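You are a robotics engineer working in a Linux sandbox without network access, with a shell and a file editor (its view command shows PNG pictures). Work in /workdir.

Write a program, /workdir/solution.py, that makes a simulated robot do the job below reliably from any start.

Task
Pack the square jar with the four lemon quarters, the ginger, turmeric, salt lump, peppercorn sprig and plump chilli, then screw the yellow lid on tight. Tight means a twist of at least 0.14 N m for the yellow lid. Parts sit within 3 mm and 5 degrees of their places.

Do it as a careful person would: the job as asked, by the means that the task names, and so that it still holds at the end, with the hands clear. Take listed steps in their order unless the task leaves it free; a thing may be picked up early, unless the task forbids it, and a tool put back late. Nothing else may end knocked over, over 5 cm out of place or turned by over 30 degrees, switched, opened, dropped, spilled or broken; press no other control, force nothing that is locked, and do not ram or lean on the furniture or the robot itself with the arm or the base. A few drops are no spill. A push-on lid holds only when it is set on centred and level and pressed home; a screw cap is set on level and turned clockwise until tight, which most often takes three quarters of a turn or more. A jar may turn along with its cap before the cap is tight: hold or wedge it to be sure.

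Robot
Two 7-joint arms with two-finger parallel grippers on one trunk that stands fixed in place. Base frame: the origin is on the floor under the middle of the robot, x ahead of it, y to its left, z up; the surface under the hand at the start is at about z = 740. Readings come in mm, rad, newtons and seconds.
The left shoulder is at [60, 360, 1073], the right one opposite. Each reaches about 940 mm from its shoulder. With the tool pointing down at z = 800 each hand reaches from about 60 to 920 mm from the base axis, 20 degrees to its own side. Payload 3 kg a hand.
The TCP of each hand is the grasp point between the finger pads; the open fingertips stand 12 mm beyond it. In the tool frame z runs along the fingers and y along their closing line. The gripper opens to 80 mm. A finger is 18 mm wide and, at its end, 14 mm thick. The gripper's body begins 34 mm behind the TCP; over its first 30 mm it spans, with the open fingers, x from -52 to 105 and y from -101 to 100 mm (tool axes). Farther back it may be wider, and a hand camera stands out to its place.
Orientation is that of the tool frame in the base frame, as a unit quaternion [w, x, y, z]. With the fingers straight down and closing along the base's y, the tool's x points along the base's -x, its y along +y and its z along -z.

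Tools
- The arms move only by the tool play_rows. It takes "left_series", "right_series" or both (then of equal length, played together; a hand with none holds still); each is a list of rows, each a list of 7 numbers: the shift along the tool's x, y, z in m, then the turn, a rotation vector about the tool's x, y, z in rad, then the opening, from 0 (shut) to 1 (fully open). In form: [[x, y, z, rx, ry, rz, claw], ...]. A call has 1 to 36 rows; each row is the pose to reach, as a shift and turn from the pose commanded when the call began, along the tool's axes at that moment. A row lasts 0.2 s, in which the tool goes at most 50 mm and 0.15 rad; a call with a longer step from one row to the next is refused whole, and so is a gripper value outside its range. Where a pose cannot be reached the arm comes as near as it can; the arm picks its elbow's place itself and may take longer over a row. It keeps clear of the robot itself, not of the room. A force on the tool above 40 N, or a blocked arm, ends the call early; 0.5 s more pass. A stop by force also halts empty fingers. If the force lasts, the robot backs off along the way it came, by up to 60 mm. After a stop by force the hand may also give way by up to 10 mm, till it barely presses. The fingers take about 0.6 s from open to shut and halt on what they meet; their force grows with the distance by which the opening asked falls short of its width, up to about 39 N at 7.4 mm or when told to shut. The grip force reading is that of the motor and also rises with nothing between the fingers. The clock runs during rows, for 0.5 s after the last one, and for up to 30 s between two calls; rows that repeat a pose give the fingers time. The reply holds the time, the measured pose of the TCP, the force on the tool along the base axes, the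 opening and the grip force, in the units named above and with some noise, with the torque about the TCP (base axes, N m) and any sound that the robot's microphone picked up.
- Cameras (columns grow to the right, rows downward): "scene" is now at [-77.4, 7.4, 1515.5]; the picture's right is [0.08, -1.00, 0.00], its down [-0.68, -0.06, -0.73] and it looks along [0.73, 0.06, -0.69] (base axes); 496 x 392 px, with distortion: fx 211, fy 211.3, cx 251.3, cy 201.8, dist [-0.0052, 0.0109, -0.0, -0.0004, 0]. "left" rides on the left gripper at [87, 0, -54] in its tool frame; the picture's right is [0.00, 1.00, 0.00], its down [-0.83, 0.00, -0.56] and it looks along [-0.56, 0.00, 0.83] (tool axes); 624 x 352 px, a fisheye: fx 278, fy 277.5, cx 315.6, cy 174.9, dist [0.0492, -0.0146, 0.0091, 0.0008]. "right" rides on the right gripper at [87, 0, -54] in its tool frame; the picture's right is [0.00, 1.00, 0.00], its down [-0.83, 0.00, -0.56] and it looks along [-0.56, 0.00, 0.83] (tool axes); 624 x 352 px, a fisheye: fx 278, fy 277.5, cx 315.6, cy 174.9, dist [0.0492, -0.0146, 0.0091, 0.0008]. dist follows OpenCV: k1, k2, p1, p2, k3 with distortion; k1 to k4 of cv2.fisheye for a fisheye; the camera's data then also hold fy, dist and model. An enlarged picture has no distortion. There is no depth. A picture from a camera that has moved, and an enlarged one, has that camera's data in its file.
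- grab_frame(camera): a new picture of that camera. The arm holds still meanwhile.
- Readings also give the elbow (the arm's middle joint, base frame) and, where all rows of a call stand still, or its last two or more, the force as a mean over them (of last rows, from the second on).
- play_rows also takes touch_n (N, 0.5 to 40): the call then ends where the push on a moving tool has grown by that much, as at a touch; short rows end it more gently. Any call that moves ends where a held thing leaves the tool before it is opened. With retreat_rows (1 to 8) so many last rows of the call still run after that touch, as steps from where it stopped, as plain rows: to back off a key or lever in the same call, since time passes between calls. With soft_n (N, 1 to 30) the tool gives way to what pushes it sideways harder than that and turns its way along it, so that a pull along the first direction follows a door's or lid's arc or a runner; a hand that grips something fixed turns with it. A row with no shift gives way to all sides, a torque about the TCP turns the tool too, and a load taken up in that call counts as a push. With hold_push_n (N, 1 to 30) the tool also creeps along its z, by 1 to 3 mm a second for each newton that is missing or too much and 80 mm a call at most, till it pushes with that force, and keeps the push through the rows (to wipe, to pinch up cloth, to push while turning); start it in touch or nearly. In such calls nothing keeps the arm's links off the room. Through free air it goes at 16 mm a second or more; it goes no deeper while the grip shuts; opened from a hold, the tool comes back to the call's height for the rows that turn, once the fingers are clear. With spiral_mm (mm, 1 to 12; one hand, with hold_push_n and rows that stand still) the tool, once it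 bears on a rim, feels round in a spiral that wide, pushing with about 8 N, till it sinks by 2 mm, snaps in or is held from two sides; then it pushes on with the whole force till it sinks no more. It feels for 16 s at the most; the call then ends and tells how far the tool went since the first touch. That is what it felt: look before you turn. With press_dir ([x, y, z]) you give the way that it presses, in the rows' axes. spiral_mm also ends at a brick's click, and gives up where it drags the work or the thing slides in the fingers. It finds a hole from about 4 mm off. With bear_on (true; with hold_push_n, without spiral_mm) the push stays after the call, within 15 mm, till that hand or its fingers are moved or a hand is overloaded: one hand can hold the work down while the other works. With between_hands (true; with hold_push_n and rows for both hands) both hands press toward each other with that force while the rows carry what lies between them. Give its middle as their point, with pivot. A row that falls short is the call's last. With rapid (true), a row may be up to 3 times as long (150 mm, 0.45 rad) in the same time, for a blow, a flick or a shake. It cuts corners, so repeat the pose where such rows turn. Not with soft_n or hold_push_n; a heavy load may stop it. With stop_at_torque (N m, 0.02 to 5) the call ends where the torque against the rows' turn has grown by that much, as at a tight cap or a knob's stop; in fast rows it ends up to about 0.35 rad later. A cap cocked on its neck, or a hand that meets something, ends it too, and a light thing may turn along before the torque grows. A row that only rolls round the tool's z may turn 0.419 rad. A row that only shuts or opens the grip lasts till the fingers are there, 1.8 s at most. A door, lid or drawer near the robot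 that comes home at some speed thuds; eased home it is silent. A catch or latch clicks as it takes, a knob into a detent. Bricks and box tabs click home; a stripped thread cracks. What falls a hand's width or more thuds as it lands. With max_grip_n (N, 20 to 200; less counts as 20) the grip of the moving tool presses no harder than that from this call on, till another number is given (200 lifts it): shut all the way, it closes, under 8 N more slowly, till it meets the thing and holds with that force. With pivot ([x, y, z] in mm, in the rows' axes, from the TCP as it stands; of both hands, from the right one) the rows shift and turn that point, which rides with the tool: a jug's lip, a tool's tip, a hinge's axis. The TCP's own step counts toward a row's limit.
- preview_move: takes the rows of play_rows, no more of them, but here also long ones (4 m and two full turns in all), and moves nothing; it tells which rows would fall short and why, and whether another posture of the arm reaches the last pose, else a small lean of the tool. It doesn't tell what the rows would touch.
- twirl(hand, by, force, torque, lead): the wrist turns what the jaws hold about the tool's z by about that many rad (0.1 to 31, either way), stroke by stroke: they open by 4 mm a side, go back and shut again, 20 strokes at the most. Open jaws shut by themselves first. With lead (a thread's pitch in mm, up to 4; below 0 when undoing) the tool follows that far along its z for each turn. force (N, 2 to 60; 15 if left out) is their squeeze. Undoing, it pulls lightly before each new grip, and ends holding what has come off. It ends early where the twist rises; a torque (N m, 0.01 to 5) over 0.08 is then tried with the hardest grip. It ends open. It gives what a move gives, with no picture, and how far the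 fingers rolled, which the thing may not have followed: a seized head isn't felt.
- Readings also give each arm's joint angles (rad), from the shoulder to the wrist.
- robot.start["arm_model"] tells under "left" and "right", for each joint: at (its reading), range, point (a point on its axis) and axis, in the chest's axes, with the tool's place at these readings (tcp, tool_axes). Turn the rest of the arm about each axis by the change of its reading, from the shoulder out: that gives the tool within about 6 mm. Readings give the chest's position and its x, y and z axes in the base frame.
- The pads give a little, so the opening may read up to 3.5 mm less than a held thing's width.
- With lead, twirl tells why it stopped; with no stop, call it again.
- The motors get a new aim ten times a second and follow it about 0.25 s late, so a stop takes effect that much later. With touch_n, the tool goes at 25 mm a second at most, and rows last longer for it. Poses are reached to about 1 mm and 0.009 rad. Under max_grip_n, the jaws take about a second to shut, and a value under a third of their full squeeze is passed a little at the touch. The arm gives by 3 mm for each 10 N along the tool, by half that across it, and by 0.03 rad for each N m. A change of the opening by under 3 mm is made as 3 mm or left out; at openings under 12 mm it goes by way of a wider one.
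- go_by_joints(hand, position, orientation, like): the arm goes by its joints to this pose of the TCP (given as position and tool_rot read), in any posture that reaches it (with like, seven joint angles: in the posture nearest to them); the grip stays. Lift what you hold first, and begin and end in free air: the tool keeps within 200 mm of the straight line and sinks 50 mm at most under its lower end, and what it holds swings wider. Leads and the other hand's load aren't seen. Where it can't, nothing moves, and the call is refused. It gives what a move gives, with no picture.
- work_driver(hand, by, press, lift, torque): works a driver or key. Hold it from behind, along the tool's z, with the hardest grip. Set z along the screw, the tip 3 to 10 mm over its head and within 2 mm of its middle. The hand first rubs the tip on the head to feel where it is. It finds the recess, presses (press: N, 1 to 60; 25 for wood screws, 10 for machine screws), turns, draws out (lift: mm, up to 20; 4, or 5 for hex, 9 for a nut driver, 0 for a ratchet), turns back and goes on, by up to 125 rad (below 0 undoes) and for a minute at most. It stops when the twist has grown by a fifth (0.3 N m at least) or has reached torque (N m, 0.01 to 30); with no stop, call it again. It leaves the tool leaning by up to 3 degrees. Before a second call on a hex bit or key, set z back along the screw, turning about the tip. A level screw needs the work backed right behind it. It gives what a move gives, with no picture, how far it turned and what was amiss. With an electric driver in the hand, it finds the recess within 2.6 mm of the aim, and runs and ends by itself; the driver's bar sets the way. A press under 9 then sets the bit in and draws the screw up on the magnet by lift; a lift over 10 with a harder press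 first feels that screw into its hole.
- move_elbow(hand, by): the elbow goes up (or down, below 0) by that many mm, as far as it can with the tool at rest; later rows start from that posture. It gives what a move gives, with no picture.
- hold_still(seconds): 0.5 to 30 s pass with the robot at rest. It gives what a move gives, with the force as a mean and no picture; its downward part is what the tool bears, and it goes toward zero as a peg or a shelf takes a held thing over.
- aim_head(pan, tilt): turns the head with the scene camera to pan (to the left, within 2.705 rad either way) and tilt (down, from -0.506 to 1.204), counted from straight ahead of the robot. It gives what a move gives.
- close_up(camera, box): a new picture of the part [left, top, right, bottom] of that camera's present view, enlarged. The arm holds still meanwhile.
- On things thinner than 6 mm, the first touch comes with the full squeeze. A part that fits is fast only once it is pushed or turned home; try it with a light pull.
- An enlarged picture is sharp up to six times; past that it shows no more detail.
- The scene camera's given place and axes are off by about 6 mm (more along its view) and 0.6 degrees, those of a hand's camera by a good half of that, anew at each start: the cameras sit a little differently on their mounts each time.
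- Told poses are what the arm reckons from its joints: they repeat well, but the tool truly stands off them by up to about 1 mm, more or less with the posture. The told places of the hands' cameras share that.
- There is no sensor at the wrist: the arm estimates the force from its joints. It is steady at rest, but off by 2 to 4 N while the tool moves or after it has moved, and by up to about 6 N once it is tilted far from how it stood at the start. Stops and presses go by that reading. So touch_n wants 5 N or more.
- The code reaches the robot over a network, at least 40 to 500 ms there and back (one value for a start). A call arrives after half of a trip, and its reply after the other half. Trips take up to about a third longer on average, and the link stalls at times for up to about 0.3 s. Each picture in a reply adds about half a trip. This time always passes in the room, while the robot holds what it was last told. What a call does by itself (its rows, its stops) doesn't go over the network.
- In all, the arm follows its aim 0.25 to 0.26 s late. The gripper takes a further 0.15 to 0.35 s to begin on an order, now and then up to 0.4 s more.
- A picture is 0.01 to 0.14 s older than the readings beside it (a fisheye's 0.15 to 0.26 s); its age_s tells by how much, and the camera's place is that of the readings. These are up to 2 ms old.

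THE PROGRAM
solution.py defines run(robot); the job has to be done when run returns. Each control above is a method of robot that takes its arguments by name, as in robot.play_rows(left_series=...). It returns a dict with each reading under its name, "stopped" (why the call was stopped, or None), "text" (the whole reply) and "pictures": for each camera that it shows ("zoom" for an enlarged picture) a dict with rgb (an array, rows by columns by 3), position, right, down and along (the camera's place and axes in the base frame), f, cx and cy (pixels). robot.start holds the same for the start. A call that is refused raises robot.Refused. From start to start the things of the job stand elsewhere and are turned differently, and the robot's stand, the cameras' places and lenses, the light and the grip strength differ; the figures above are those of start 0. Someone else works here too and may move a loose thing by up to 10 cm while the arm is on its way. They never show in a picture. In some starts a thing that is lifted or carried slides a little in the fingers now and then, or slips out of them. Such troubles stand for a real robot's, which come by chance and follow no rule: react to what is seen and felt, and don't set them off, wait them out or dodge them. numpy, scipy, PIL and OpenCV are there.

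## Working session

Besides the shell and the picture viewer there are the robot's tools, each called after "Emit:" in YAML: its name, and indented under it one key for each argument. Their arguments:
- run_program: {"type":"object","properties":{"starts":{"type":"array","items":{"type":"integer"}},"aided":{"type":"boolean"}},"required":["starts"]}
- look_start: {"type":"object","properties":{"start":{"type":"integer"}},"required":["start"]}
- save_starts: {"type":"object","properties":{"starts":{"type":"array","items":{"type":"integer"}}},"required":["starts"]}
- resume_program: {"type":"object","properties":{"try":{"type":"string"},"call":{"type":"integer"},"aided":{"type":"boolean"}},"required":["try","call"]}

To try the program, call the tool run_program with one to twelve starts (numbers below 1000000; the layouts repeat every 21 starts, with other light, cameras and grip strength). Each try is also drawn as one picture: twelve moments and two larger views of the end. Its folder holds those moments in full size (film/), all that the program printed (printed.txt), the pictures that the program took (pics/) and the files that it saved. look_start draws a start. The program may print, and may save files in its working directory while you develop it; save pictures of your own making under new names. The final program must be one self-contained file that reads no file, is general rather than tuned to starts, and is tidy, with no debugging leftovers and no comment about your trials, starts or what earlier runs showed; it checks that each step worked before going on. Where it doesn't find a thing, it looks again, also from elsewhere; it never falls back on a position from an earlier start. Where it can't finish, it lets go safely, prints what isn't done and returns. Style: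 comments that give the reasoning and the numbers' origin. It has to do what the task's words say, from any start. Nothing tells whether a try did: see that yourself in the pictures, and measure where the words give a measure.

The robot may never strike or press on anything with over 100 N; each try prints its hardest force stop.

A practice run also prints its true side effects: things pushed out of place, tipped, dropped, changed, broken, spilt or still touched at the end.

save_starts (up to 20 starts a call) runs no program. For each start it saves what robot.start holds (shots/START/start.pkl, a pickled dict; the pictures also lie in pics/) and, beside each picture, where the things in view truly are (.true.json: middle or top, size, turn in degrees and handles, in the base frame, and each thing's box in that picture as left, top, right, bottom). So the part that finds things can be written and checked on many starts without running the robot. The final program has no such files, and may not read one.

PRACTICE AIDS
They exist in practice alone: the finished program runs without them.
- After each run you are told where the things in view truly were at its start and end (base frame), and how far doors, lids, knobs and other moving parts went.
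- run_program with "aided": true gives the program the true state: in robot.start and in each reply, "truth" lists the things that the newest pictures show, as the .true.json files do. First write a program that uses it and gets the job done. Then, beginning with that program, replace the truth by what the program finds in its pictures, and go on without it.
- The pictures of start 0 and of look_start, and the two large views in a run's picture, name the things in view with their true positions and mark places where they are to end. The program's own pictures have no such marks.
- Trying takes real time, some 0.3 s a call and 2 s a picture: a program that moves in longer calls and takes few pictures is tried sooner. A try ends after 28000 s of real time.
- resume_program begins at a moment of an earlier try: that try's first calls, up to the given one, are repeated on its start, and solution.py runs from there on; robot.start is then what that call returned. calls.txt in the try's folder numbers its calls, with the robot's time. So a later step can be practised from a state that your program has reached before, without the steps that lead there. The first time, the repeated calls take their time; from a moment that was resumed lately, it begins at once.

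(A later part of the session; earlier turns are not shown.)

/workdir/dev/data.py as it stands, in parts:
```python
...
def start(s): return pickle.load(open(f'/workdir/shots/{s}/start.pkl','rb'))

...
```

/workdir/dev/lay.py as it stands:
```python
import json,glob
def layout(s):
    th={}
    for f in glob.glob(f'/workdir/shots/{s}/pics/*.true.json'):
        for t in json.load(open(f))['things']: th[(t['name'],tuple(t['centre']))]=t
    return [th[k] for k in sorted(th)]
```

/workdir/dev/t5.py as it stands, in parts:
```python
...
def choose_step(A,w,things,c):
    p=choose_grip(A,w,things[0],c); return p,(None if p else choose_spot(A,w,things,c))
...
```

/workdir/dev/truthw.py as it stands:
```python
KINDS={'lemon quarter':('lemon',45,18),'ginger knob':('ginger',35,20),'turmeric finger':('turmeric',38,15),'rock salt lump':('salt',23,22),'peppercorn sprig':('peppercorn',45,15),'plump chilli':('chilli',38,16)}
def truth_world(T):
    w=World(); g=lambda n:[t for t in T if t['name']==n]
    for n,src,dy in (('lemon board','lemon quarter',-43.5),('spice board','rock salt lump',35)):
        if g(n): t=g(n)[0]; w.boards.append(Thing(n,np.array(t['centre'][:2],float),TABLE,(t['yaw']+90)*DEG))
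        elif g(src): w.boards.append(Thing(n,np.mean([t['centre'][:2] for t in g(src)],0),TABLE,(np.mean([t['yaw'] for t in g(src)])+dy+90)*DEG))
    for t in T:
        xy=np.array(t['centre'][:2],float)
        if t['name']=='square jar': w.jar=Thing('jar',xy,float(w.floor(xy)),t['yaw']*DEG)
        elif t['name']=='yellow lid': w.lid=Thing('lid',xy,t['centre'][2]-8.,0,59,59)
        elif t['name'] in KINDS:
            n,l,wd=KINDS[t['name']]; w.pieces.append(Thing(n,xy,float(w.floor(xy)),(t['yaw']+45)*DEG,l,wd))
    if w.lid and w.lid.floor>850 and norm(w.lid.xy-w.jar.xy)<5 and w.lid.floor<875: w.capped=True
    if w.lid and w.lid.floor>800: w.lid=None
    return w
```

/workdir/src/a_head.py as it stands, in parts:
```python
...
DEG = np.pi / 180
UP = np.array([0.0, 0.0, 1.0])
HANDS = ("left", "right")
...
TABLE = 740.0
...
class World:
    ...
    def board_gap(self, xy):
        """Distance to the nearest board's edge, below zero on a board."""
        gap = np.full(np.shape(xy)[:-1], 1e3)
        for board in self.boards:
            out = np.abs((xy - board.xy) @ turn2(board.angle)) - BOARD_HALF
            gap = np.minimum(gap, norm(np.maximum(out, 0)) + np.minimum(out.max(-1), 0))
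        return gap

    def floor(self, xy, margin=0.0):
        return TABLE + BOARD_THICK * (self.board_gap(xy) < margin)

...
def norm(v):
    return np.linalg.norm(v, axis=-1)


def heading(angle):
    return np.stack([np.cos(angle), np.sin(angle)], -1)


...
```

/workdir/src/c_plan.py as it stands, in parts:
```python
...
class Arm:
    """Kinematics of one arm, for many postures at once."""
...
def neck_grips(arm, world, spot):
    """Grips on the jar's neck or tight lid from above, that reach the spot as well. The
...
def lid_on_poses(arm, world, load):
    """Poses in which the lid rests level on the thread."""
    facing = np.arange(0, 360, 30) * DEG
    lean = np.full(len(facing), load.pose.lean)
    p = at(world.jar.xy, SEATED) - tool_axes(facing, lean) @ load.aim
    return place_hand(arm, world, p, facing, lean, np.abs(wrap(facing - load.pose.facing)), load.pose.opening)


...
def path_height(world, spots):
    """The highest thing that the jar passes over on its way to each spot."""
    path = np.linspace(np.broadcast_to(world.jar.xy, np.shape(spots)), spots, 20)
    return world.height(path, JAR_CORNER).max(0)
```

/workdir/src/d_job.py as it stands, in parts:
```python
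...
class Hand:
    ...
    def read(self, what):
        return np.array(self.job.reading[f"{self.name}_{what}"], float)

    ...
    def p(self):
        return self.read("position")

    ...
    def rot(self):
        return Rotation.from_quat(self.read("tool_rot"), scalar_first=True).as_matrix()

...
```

View /workdir/runs/048_start116/film.png

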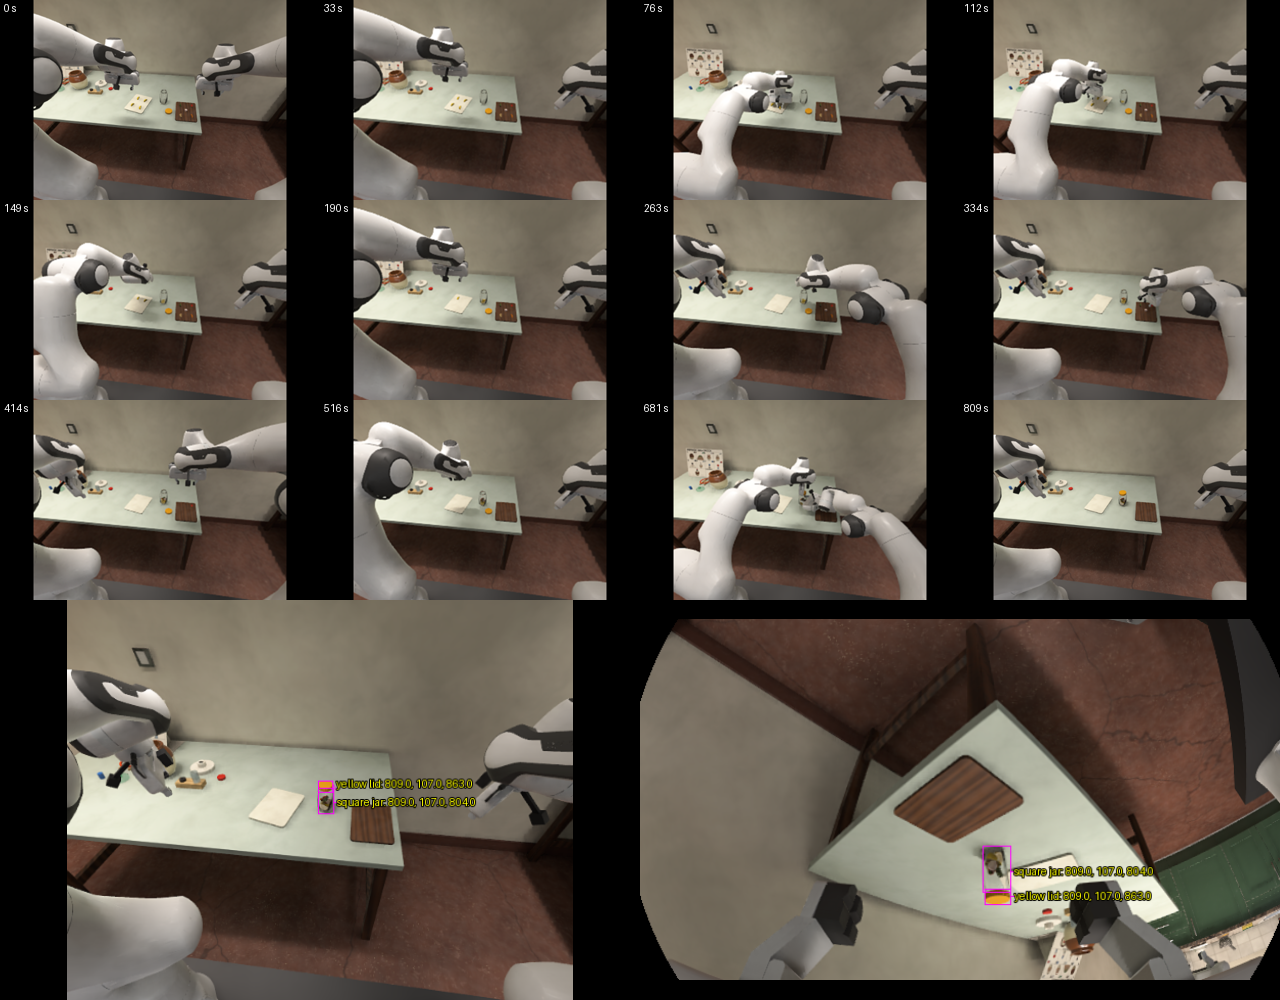

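```bash
cd /workdir && export OMP_NUM_THREADS=1 OPENBLAS_NUM_THREADS=1 && cat > dev/t7.py <<'EOF'
exec(open('/workdir/dev/t5.py').read().split('def do(')[0])
def do(a):
    s,k=a; rng=np.random.default_rng(s*100+k)
    d=pickle.load(open(f'/workdir/shots/{s}/start.pkl','rb')); A={h:Arm(h,d) for h in HANDS}
    w=truth_world(layout(s)); w.pieces=[]; home=w.jar.xy.copy()
    while True:
        xy=w.lid.xy+heading(rng.uniform(0,7))*rng.uniform(60,100)
        if norm(xy-home)>72 and xy[0]>560 and (k%2 or w.board_gap(xy)>25): break
    w.lid.xy=xy; w.lid.floor=float(w.floor(xy)); out=['%d lid %s gap %.0f jar %s d %.0f:'%(s,xy,w.board_gap(xy),home,norm(xy-home))]
    for _ in range(4):
        pose,spot=choose_step(A,w,[w.lid],False)
        if spot is not None: out.append('JAR %.0f +%d'%(norm(spot-home),path_height(w,spot)-TABLE)); w.jar.xy=spot; continue
        if not pose: out.append('FAIL'); break
        load=type('L',(),dict(pose=pose,aim=pose.rot.T@(-16*UP)))
        out.append('lean %.0f on %d'%(pose.lean/DEG,len(lid_on_poses(A['left'],w,load))))
        if norm(w.jar.xy-home)>38: w.capped=True; w.lid=None; out.append('back %d'%sum(len(neck_grips(a,w,home)) for a in A.values()))
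        break
    return ' '.join(out)
if __name__=='__main__':
    with Pool(2) as p: R=p.map(do,[(s,k) for s in range(21) for k in range(8)],1)
    open('/workdir/dev/t7.txt','w').write('\n'.join(R))
EOF
time python dev/t7.py; grep -c . dev/t7.txt; grep -c JAR dev/t7.txt; grep -E 'FAIL|on 0|back|\+1|JAR.*JAR|lean -?[12]' dev/t7.txt
```

```text
168
33
0 lid [694. 185.] gap 65 jar [752. 125.] d 83: lean -24 on 9
0 lid [691. 179.] gap 72 jar [752. 125.] d 82: lean -24 on 9
1 lid [718.  81.] gap 77 jar [808.  74.] d 91: JAR 21 +0 lean -24 on 6
2 lid [748. 111.] gap 76 jar [825. 120.] d 78: JAR 157 +10 lean 0 on 12 back 10
2 lid [747. 146.] gap 65 jar [825. 120.] d 83: JAR 38 +0 lean -24 on 6
2 lid [733.  43.] gap 12 jar [825. 120.] d 120: FAIL
2 lid [751. 102.] gap 67 jar [825. 120.] d 76: JAR 134 +10 lean 0 on 12 back 10
2 lid [755.  78.] gap 43 jar [825. 120.] d 81: JAR 74 +0 lean -24 on 9 back 10
3 lid [677.  62.] gap 68 jar [763. 105.] d 96: JAR 11 +0 lean -12 on 12
3 lid [693. 163.] gap 42 jar [763. 105.] d 91: lean -12 on 12
4 lid [671.  72.] gap 60 jar [750. 123.] d 94: lean 12 on 12
5 lid [706. 175.] gap 0 jar [774. 111.] d 93: FAIL
5 lid [706.  77.] gap 45 jar [774. 111.] d 76: JAR 5 +0 lean 24 on 8
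5 lid [701. 126.] gap 48 jar [774. 111.] d 75: JAR 10 +0 lean -24 on 8
5 lid [694.  61.] gap 31 jar [774. 111.] d 94: lean 12 on 10
6 lid [730. 158.] gap 79 jar [795. 125.] d 73: JAR 5 +0 lean -24 on 7
6 lid [711. 132.] gap 101 jar [795. 125.] d 84: lean -12 on 8
7 lid [705. 171.] gap 26 jar [776. 138.] d 79: lean -24 on 8
8 lid [694. 199.] gap 22 jar [797. 115.] d 133: lean 24 on 7
8 lid [727. 196.] gap 8 jar [797. 115.] d 107: FAIL
9 lid [685.  81.] gap 74 jar [776.  99.] d 92: lean -12 on 9
9 lid [707. 241.] gap 4 jar [776.  99.] d 158: FAIL
10 lid [689. 176.] gap 34 jar [769. 114.] d 102: lean -12 on 12
11 lid [734. 114.] gap 118 jar [830. 101.] d 97: JAR 38 +0 lean -24 on 6 back 10
11 lid [782.  43.] gap 51 jar [830. 101.] d 76: JAR 44 +0 lean -24 on 8 back 10
11 lid [742. 119.] gap 111 jar [830. 101.] d 90: JAR 56 +0 lean -24 on 6 back 10
11 lid [752. -26.] gap -18 jar [830. 101.] d 150: JAR 43 +0 lean 0 on 12 back 10
12 lid [745. 200.] gap 30 jar [804. 135.] d 88: lean -12 on 8
12 lid [738. 102.] gap 87 jar [804. 135.] d 74: lean -24 on 6
12 lid [723. 228.] gap 12 jar [804. 135.] d 123: FAIL
13 lid [673. 137.] gap 112 jar [742.  93.] d 82: lean -24 on 9
13 lid [691. 155.] gap 86 jar [742.  93.] d 80: lean -24 on 9
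13 lid [675. 135.] gap 111 jar [742.  93.] d 79: lean -24 on 9
14 lid [736. 161.] gap 79 jar [798. 123.] d 73: JAR 7 +0 lean -24 on 7
15 lid [748. 214.] gap 9 jar [807. 104.] d 125: FAIL
15 lid [754.  49.] gap 11 jar [807. 104.] d 76: JAR 69 +0 lean -24 on 9 back 16
15 lid [787. 177.] gap 54 jar [807. 104.] d 75: lean -24 on 6
16 lid [654. 192.] gap 8 jar [773. 101.] d 149: FAIL
17 lid [717. 145.] gap 39 jar [777.  89.] d 82: lean -24 on 7
18 lid [726. 199.] gap 39 jar [794. 133.] d 95: lean -12 on 8
20 lid [677.  64.] gap 64 jar [745.  89.] d 72: JAR 8 +0 lean -24 on 8
real	1m31.925s
user	2m54.883s
sys	0m0.466s
```

```bash
cd /workdir; wc -l src/*.py; cat src/a_head.py src/b_vision.py
```

```text
  138 src/a_head.py
  329 src/b_vision.py
  301 src/c_plan.py
  491 src/d_job.py
 1259 total
"""Pack a square jar with nine pieces of fruit and spice and screw its lid on.

The pieces are as long as the jar's mouth is wide, so each is gripped with the hand
leaning one way and let go with it leaning the other: it enters end first. The hand
is 200 mm wide and the jar is taller than the fingers are long, so the jar is set
aside where it is in the way, and put back at the end. One hand holds the jar while
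the other turns the lid. Lengths are in mm and angles in rad, in the base frame.
"""
from collections import Counter
from contextlib import suppress
from dataclasses import dataclass, field
from functools import cached_property
from itertools import cycle, islice

import cv2
import numpy as np
from scipy import ndimage, optimize
from scipy.spatial import cKDTree
from scipy.spatial.transform import Rotation

DEG = np.pi / 180
UP = np.array([0.0, 0.0, 1.0])
HANDS = ("left", "right")

# Sizes of the things, measured in pictures from the hand cameras.
TABLE = 740.0
BOARD_HALF, BOARD_THICK = np.array([110.0, 85.0]), 10.0
RIM = TABLE + 128                    # height of the jar's mouth, which is 43 wide
JAR_HALF, JAR_CORNER = 29.0, 37.0    # from its axis to a side, and to a rounded corner
LID_RADIUS, LID_HEIGHT = 28.6, 16.0
SEATED, CAPPED = RIM - 9, RIM - 11   # the lid's lower edge, resting on the thread and half on
PITCH = 3.6                          # of the thread, which is a little over one turn long
PIECE_HEIGHT = 19.0                  # the tallest; the flattest is 15
SIZES = {"lemon": (45, 18), "ginger": (35, 20), "turmeric": (38, 15), "salt": (23, 22),
         "peppercorn": (45, 15), "chilli": (38, 16)}
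WANTED = {"lemon": 4, "ginger": 1, "turmeric": 1, "salt": 1, "peppercorn": 1, "chilli": 1}

# The part of the table that is searched: all of it that an arm can reach.
AREA = (520.0, 1040.0, -220.0, 560.0)
TABLE_CORNER = np.array([542.0, -197.0])    # the near right one, and 7 for the robot's stand
# From this height the hand, and what it holds, passes over the jar even where a
# move by joints sags.
TRANSIT = RIM + 95


class Trouble(Exception):
    """A step went wrong; looking again and retrying may mend it."""


@dataclass
class Thing:
    """Something that lies or stands on the table."""
    name: str
    xy: np.ndarray
    floor: float = TABLE     # height of what it rests on
    angle: float = 0.0       # direction of its long axis, or of a side
    length: float = 0.0
    width: float = 0.0
    doubt: float = 0.0       # ranks the sightings of one thing


@dataclass
class World:
    """What was last seen on the table."""
    jar: Thing = None
    lid: Thing = None        # while it lies on the table
    capped: bool = False     # the lid is on the jar
    pieces: list = field(default_factory=list)
    boards: list = field(default_factory=list)

    def board_gap(self, xy):
        """Distance to the nearest board's edge, below zero on a board."""
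        gap = np.full(np.shape(xy)[:-1], 1e3)
        for board in self.boards:
            out = np.abs((xy - board.xy) @ turn2(board.angle)) - BOARD_HALF
            gap = np.minimum(gap, norm(np.maximum(out, 0)) + np.minimum(out.max(-1), 0))
        return gap

    def floor(self, xy, margin=0.0):
        return TABLE + BOARD_THICK * (self.board_gap(xy) < margin)

    def height(self, xy, margin, ignore=None):
        """Top of whatever, apart from the jar, lies within margin of these points."""
        top = self.floor(xy, margin)
        for thing in self.pieces + [self.lid]:
            if thing is None or thing is ignore:
                continue
            local = np.abs((xy - thing.xy) @ turn2(thing.angle))
            local[..., 0] = np.maximum(local[..., 0] - (thing.length - thing.width) / 2, 0)
            tall = LID_HEIGHT if thing is self.lid else PIECE_HEIGHT
            near = norm(local) < thing.width / 2 + margin
            top = np.where(near, np.maximum(top, thing.floor + tall), top)
        return top


def norm(v):
    return np.linalg.norm(v, axis=-1)


def heading(angle):
    return np.stack([np.cos(angle), np.sin(angle)], -1)


def azimuth(v):
    return np.arctan2(v[..., 1], v[..., 0])


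def turn2(angle):
    c, s = np.cos(angle), np.sin(angle)
    return np.array([[c, -s], [s, c]])


def wrap(angle, period=2 * np.pi):
    return (angle + period / 2) % period - period / 2


def at(xy, z):
    """Points in space from places on the table and heights."""
    xy, z = np.asarray(xy, float), np.asarray(z, float)[..., None]
    shape = np.broadcast_shapes(xy.shape[:-1], z.shape[:-1])
    return np.concatenate([np.broadcast_to(xy, shape + (2,)), np.broadcast_to(z, shape + (1,))], -1)


def tool_axes(facing, lean=0.0):
    """The tool's axes with its camera's side toward the direction `facing` and the
    fingers swung by `lean` from straight down toward that side (the camera rises)."""
    angles = np.stack(np.broadcast_arrays(facing, np.negative(lean)), -1)
    return Rotation.from_euler("ZY", angles).as_matrix() * [1, -1, -1]


def tip_drop(lean):
    """How far a fingertip's lowest corner is under the TCP (12 beyond it, 18 wide)."""
    return 12 * np.cos(lean) + 9 * np.abs(np.sin(lean))


def combinations(*values):
    return [v.ravel() for v in np.meshgrid(*values, indexing="ij")]



# ---------------------------------------------------------------- seeing

# Each surface's colour is a streak from pale to deep in (log red/green, log green/blue),
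# taken relative to the table's, as measured on pictures in many lights.
COLOURS = {
    "pale": ((-0.02, 0.0), (0.06, 0.02)),            # table and white board
    "wood": ((0.26, 0.06), (0.38, 0.23)),            # the floor too
    "lemon": ((0.11, 0.27), (0.22, 1.6)),
    "ginger": ((0.21, 0.26), (0.26, 0.35)),
    "turmeric": ((0.46, 0.45), (0.55, 0.75)),
    "salt": ((0.12, -0.03), (0.19, -0.01)),
    "peppercorn": ((-0.02, 0.27), (-0.12, 0.75)),
    "chilli": ((0.65, -0.03), (1.5, 0.22)),
    "lid": ((0.31, 0.6), (0.40, 1.4)),
}


class View:
    """A picture from a hand's camera, to be read at points in space."""

    def __init__(self, picture, tcp, tool, opening, loaded=False, mount=None, tilt=(0, 0, 0)):
        self.picture, self.tcp, self.tool, self.opening, self.loaded = picture, tcp, tool, opening, loaded
        tilt = Rotation.from_rotvec(tool @ tilt)
        self.axes = tilt.apply([picture[key] for key in ("right", "down", "along")])
        self.position = picture["position"] if mount is None else tcp + tilt.apply(tool @ mount)
        # In logarithms a shadow shifts all three colours alike; 12 keeps the grain down.
        self.logs = np.log(picture["rgb"].astype(np.float32) + 12)
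        self.grey = self.logs.mean(-1)

    def project(self, points):
        x, y, z = np.moveaxis((points - self.position) @ self.axes.T, -1, 0)
        camera, radius = self.picture, np.hypot(x, y) + 1e-9
        angle = np.arctan2(radius, z)
        scale = angle * np.polyval([*camera["dist"][::-1], 1], angle ** 2) / radius
        return np.stack([camera["cx"] + camera["f"] * x * scale, camera["cy"] + camera["fy"] * y * scale], -1)

    def sample(self, points, image):
        pixels = np.moveaxis(self.project(points), -1, 0)[::-1]
        layers = np.moveaxis(np.atleast_3d(image), -1, 0)
        values = np.stack([ndimage.map_coordinates(layer, pixels, order=1, mode="nearest") for layer in layers], -1)
        return values if image.ndim == 3 else values[..., 0]

    def shows(self, points):
        """Whether the points are in the lens's circle and not behind the fingers or their load."""
        pixels, size = self.project(points), np.array(self.grey.shape[::-1])
        inside = ((pixels > 0) & (pixels < size - 1)).all(-1) & (norm(pixels - size / 2) < 0.49 * size[0])
        eye, ray = (self.position - self.tcp) @ self.tool, (points - self.position) @ self.tool
        ray /= np.maximum(-ray[..., :1], 1e-3)
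        if self.loaded:
            return inside & (eye[2] + (eye[0] - 32) * ray[..., 2] > 18)
        between = np.abs(eye[1] + (eye[0] + 9) * ray[..., 1]) < self.opening / 2 - 1
        return inside & (between | (eye[2] + (eye[0] - 9) * ray[..., 2] > 12))

    def crosses(self, points, xy, radius, top):
        """Whether the lines of sight to the points run through a cylinder on the table."""
        slant = (points - self.position)[..., :2] / (self.position[2] - points[..., 2:])
        offset, ray = xy - self.position[:2] - slant * (self.position[2] - top), slant * (top - TABLE)
        along = np.clip((offset * ray).sum(-1) / ((ray ** 2).sum(-1) + 1e-9), 0, 1)
        return norm(offset - along[..., None] * ray) < radius

    @cached_property
    def tints(self):
        """The two colour ratios and the brightness, against the table's. The table is
        the greener half of what is bright but not overexposed."""
        tints = np.dstack([-np.diff(self.logs), self.grey])
        points = at(grid(AREA, 8), TABLE)
        points = points[self.shows(points)]
        peak = self.sample(points, self.logs.max(-1))
        sound = peak < max(np.log(260), np.percentile(peak, 30) + 1e-3)
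        seen = self.sample(points[sound & (peak > np.percentile(peak[sound], 90) - 0.5)], tints)
        return tints - np.median(seen[seen[:, 0] <= np.median(seen[:, 0])], 0)

    @cached_property
    def kinds(self):
        """For each pixel, the number of the nearest of COLOURS."""
        gaps = []
        for pale, deep in np.array(list(COLOURS.values())):
            offset, streak = self.tints[..., :2] - pale, deep - pale
            gaps.append(norm(offset - np.clip(offset @ streak / (streak @ streak), 0, 1)[..., None] * streak))
        return np.argmin(gaps, 0)

    @cached_property
    def yellow(self):
        """0 on table and wood, 1 on the lid in light or shade, and in between at its edge."""
        return np.clip(self.tints[..., 1] / 0.25 - 1, 0, 1)

    def mask(self, *names):
        return np.isin(self.kinds, [list(COLOURS).index(name) for name in names]).astype(np.float32)


def grid(box, step):
    return np.stack(np.meshgrid(np.arange(*box[:2], step), np.arange(*box[2:], step), indexing="ij"), -1)


def around(xy, half):
    return xy[0] - half, xy[0] + half, xy[1] - half, xy[1] + half


def polish(score, start, size):
    """The maximum of a score near the start, and its value."""
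    simplex = start + np.vstack([np.zeros(len(start)), np.diag(np.broadcast_to(size, len(start)))])
    found = optimize.minimize(lambda x: -score(x), start, method="Nelder-Mead",
                              options={"initial_simplex": simplex, "xatol": 0.02, "fatol": 1.0})
    return found.x, -found.fun


# The line along which a black pad meets its grey finger, from the pad's face (tool frame).
PAD = np.array([[8.7, 9.0, 9.5], [8.7, 9.0, -5.0], [-9.3, 9.0, -5.0]])


def find_mount(view):
    """Where a camera sits in the tool's frame, from where it sees its own fingers."""
    edge = np.vstack([np.linspace(a, b, 21)[2:-2] for a, b in zip(PAD, PAD[1:])]) + [0, view.opening / 2, 0]
    edge = np.vstack([edge, edge * [1, -1, 1]])
    outward = np.sign(edge) * [0, 1, 0]

    def contrast(shifts, reach):
        finger, pad = (view.sample(view.tcp + (edge - shifts[..., None, :] + side * outward) @ view.tool.T, view.grey)
                       for side in (reach, -reach))
        return np.minimum(finger - pad, 1.2).mean(-1)

    shifts = np.stack(combinations(*[np.arange(-14, 14.1)] * 3), -1)
    shift, _ = polish(lambda shift: contrast(shift, 0.4), shifts[contrast(shifts, 0.9).argmax()], 0.4)
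    return view.tool.T @ (view.position - view.tcp) + shift


def find_tilt(views, points):
    """How a camera is tilted about the TCP (tool frame), from the places that two views
    from opposite sides give for one point: the right tilt makes them agree."""
    axes = views[0].axes[:2] @ views[0].tool

    def gap(tilt):
        rays = [Rotation.from_rotvec(view.tool @ (tilt @ axes)).apply(p - view.tcp) for view, p in zip(views, points)]
        a, b = (view.tcp + ray * (p[2] - view.tcp[2]) / ray[2] for view, ray, p in zip(views, rays, points))
        return (a - b)[:2]

    return optimize.least_squares(gap, np.zeros(2)).x @ axes


def lid_score(view, middle, reach):
    """How well a lid's outline shows, its lower edge being round `middle`. Its wall is
    always yellow; its top may mirror the room, so at the far edge any step counts."""
    eye = (view.position - middle)[:2]
    toward, half = azimuth(eye), np.arccos(LID_RADIUS / max(norm(eye), LID_RADIUS))
    fan = np.linspace(-1, 1, 20)

    def step(image, angles, height, tilt):
        outward = heading(toward + angles)
        inner, outer = (view.sample(middle + at((LID_RADIUS + side) * outward, height + side * tilt), image)
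                        for side in (-reach, reach))
        return inner - outer

    near = step(view.yellow, fan * half, 0, -1)
    sides = step(view.yellow, np.sign(fan) * half, np.abs(fan) * LID_HEIGHT, 0)
    far = np.tanh(norm(step(view.logs, np.pi + fan * (np.pi - half), LID_HEIGHT, 1)) / 0.6)
    return (near + sides / 2 + far).mean() / 2.5


def find_lid(view, box, floor):
    """The lid, if it rests at that height: a yellow disc of the right size."""
    cells = grid(box, 2)
    points = at(cells, floor + LID_HEIGHT / 2)
    radius = norm(grid((-40, 41, -40, 41), 2))
    disc = (radius < 26) / (radius < 26).sum() - (radius > 36) / (radius > 36).sum()
    fit = cv2.filter2D(view.sample(points, view.yellow) * view.shows(points), -1, disc, borderType=cv2.BORDER_CONSTANT)
    xy = cells[np.unravel_index(fit.argmax(), fit.shape)]
    for reach in (3, 1):
        xy, score = polish(lambda xy: lid_score(view, at(xy, floor), reach), xy, reach)
    if fit.max() > 0.5 and score > 0.45:
        return Thing("lid", xy, floor, 0, 2 * LID_RADIUS, 2 * LID_RADIUS, doubt=1 - score)
    return None


def rim_score(view, xy, reach):
    """How well the jar's neck shows at these places, from three arcs: the near rim is
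    dark against the mouth, so is the foot of the far wall, and the far rim is the
    last edge before the plain table. The radii are those that fit its pictures best."""
    toward = azimuth(view.position[:2] - xy)[..., None]

    def arc(middle, half, radius, z, sides=(-reach, reach)):
        outward = heading(toward + (middle + np.linspace(-half, half, 15)) * DEG)
        return np.diff([view.sample(at(xy[..., None, :] + (radius + side) * outward, z), view.grey) for side in sides], axis=0)

    near = np.tanh(-arc(0, 75, 22.7, RIM)[0] / 0.4)
    wall = np.tanh(-arc(180, 55, 21.3, RIM - 12)[0] / 0.6)
    far = np.tanh(np.abs(arc(180, 105, 25.4, RIM, (-reach, reach, reach + 2, reach + 4))) / 0.3)
    return (near + wall / 2 + far[0] - far[1:].mean(0)).mean(-1) / 2.5 * view.shows(at(xy, RIM))


def find_jar(views, known):
    """The open jar. Its neck scores from 0.2, against wood, to 0.8. Other edges score up
    to 0.4 in one view, and less in the mean of several; unless the jar does better than
    that near where it was, the whole table is searched."""
    def score(xy, reach):
        return np.mean([rim_score(view, xy, reach) for view in views], 0)

    for box in [around(known.xy, 30), AREA] if known else [AREA]:
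        places = grid(box, 3).reshape(-1, 2)
        starts = places[np.argsort(-score(places, 2))[:5]]
        xy, value = max((polish(lambda xy: score(xy, 1.2), xy, 1.5) for xy in starts), key=lambda found: found[1])
        if value > 0.45 / np.sqrt(len(views)):
            break
    return Thing("jar", xy, doubt=1 - value) if value > 0.17 else None


def jar_angle(views, xy):
    """The direction of the jar's sides. Its floor, 13 mm up, shows as a dark square
    with round corners, of which each view gives the sides toward it."""
    normals = np.repeat(np.arange(0, 360, 90), 12) + np.tile([0] * 9 + [22.5, 45, 67.5], 4)
    side = np.vstack([np.c_[np.full(9, 13), np.linspace(-13, 13, 9)], np.full((3, 2), 13)])
    core = np.vstack([side @ turn2(quarter * np.pi / 2).T for quarter in range(4)])
    middles = grid(around(xy, 5), 1.0).reshape(-1, 1, 2)

    def contrast(view, angle):
        outward, toward = heading(normals * DEG + angle), view.position[:2] - xy
        weights = np.clip(3 * (outward @ toward / norm(toward) - 0.1), 0, 1)
        inner, outer = (view.sample(at(middles + core @ turn2(angle).T + radius * outward, TABLE + 13), view.grey)
                        for radius in (10.8, 13.2))
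        return np.average(np.tanh((outer - inner) / 0.6), 1, weights).max()

    return max(np.arange(0, 90, 3) * DEG, key=lambda angle: sum(contrast(view, angle) for view in views))


def find_boards(views, known):
    """The dark and the white board, each by the step in shade along its outline.
    The white one is only a sixth brighter than the table."""
    cells = grid(AREA, 2)
    points = at(cells, TABLE + BOARD_THICK)
    weights = np.array([view.shows(points) for view in views]) + 1e-9
    wood = np.average([view.sample(points, view.mask("wood")) for view in views], 0, weights)
    white = np.average([view.sample(points, view.mask("pale", "salt") * view.tints[..., 2]) for view in views], 0, weights)
    along = np.linspace(-0.85, 0.85, 8)
    edge = np.vstack([np.c_[np.full(8, side), along][:, ::order] for side in (-1, 1) for order in (-1, 1)])
    outward = np.where(np.abs(edge) == 1, edge, 0)
    boards = []
    for name, shade in (("dark board", wood / 0.5), ("white board", white / 0.08)):
        def contrast(xy, angle, reach):
            inner, outer = ((xy[..., None, :] + (edge * BOARD_HALF + side * outward) @ turn2(angle).T - cells[0, 0]) / 2
                            for side in (-reach, reach))
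            inner, outer = (ndimage.map_coordinates(shade, np.moveaxis(p, -1, 0), order=1, mode="nearest") for p in (inner, outer))
            return np.tanh(inner - outer).mean(-1) - (World(boards=boards).board_gap(xy) < BOARD_HALF[1] - 5)

        starts = [(b.xy, b.angle) for b in known if b.name == name and contrast(b.xy, b.angle, 5) > 0.5]
        if not starts:
            places = cells[40:-40:4, 40:-40:4].reshape(-1, 2)
            starts = [(places[contrast(places, angle, 7).argmax()], angle) for angle in np.arange(0, 180, 5) * DEG]
        xy, angle = max(starts, key=lambda start: contrast(*start, 7))
        found, score = polish(lambda x: contrast(x[:2], x[2] * DEG, 3), np.r_[xy, angle / DEG], 3)
        if score > 0.5:
            boards.append(Thing(name, found[:2], TABLE, found[2] * DEG, doubt=1 - score))
    return boards


def blobs(share):
    """The patches where the share is over a half, without slivers under 7 mm."""
    mask = (ndimage.gaussian_filter(share, 2) > 0.5).astype(np.uint8)
    labels, count = ndimage.label(cv2.morphologyEx(mask, cv2.MORPH_OPEN, cv2.getStructuringElement(cv2.MORPH_ELLIPSE, (7, 7))))
    return [labels == label for label in range(1, count + 1)]


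def find_pieces(view, box, world):
    """The pieces in the box; doubtful where seen at a slant or partly hidden."""
    cells = grid(box, 1.0)
    points = at(cells, TABLE + BOARD_THICK + 8)
    slants = (cells - view.position[:2]) / (view.position[2] - points[..., 2:])
    clear = view.shows(points) & ~view.crosses(points, world.jar.xy, JAR_CORNER + 2, RIM + 8)
    clear &= (cells + (BOARD_THICK + 8) * slants > TABLE_CORNER).all(-1)    # the floor has their colours too
    if world.lid:
        clear &= ~view.crosses(points, world.lid.xy, LID_RADIUS + 3, world.lid.floor + LID_HEIGHT)
    shares = {name: view.sample(points, view.mask(name)) * clear for name in COLOURS}
    shares["lemon"] += shares["lid"]
    # Shade and glare tint the pale surfaces, so there a piece must differ from its
    # surroundings as well. On wood, whose sheen is as pink, salt must be brighter.
    tints = np.clip(view.sample(points, view.tints) * 80 + 128, 0, 255).astype(np.uint8)
    apart = (tints - cv2.medianBlur(tints, 51).astype(np.float32)) / 80
    dark = World(boards=[b for b in world.boards if b.name == "dark board"]).board_gap(cells + 8 * slants) < -4
    salt = np.where(dark, (shares["salt"] + shares["pale"] + shares["wood"]) * (apart[..., 2] > 0.25),
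                    shares["salt"] * (apart[..., 0] > 0.05))
    shares = {name: share * (dark | (norm(apart[..., :2]) > 0.2)) for name, share in shares.items()} | {"salt": salt}
    found = []
    for blob in blobs(shares["salt"]) + blobs(sum(shares[name] for name in WANTED if name != "salt")):
        # The sprig is all edge, and on wood its edges blur to the colour of lemon or ginger.
        name = max(WANTED, key=lambda name: shares[name][blob].sum() * (3 if name == "peppercorn" else 1))
        length, width = SIZES[name]
        fill = blob.sum() / (length * width)
        if not 0.3 < fill < 2.2 or blob[[0, -1]].any() or blob[:, [0, -1]].any():
            continue
        # Seen at a slant, a piece seems stretched that way, and farther off if it lies lower.
        xy, slant = cells[blob].mean(0), slants[blob].mean(0)
        floor = float(world.floor(xy + 8 * slant))
        axis = np.linalg.eigh(np.cov(cells[blob].T) - 12 * np.outer(slant, slant))[1][:, 1]
        hidden = (ndimage.binary_dilation(blob, iterations=3) & ~clear).any()
        found.append(Thing(name, xy + slant * (TABLE + BOARD_THICK - floor), floor, azimuth(axis), length, width,
                           doubt=norm(slant) + 2 * hidden + 4 * abs(np.log(fill)) ** 2))
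    return found


def surest(things):
    return min(filter(None, things), key=lambda thing: thing.doubt, default=None)


def see_world(views, old):
    """All that the views show. Of the old world it keeps only the jar's turn."""
    world = World(boards=find_boards(views, old.boards))
    lid = surest(find_lid(view, AREA, floor) for view in views for floor in (TABLE, CAPPED))
    world.capped = lid is not None and lid.floor == CAPPED
    if lid and not world.capped:
        world.lid = surest(find_lid(view, around(lid.xy, 60), float(world.floor(lid.xy))) for view in views)
    world.jar = Thing("jar", lid.xy) if world.capped else find_jar(views, old.jar)
    if world.jar is None:
        raise Trouble("the jar is not in sight")
    for piece in sorted((p for view in views for p in find_pieces(view, AREA, world)), key=lambda p: p.doubt):
        if all(norm(piece.xy - other.xy) > (22 if piece.name == other.name else 12) for other in world.pieces):
            world.pieces.append(piece)
    return world


def see_again(view, thing, world):
    """The thing in a close view, if it is where it was seen before: to within 8 mm, or 13
    for a piece, whose sides mislead a slanting view."""
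    if thing.name in WANTED:
        found = [piece for piece in find_pieces(view, around(thing.xy, 45), world) if piece.name == thing.name]
    elif thing.name == "lid" or world.capped:
        found = [find_lid(view, around(thing.xy, 60), CAPPED if world.capped else thing.floor)]
    else:
        found = [find_jar([view], thing)]
    return surest(seen for seen in found if seen and norm(seen.xy - thing.xy) < (13 if thing.name in WANTED else 8))
```

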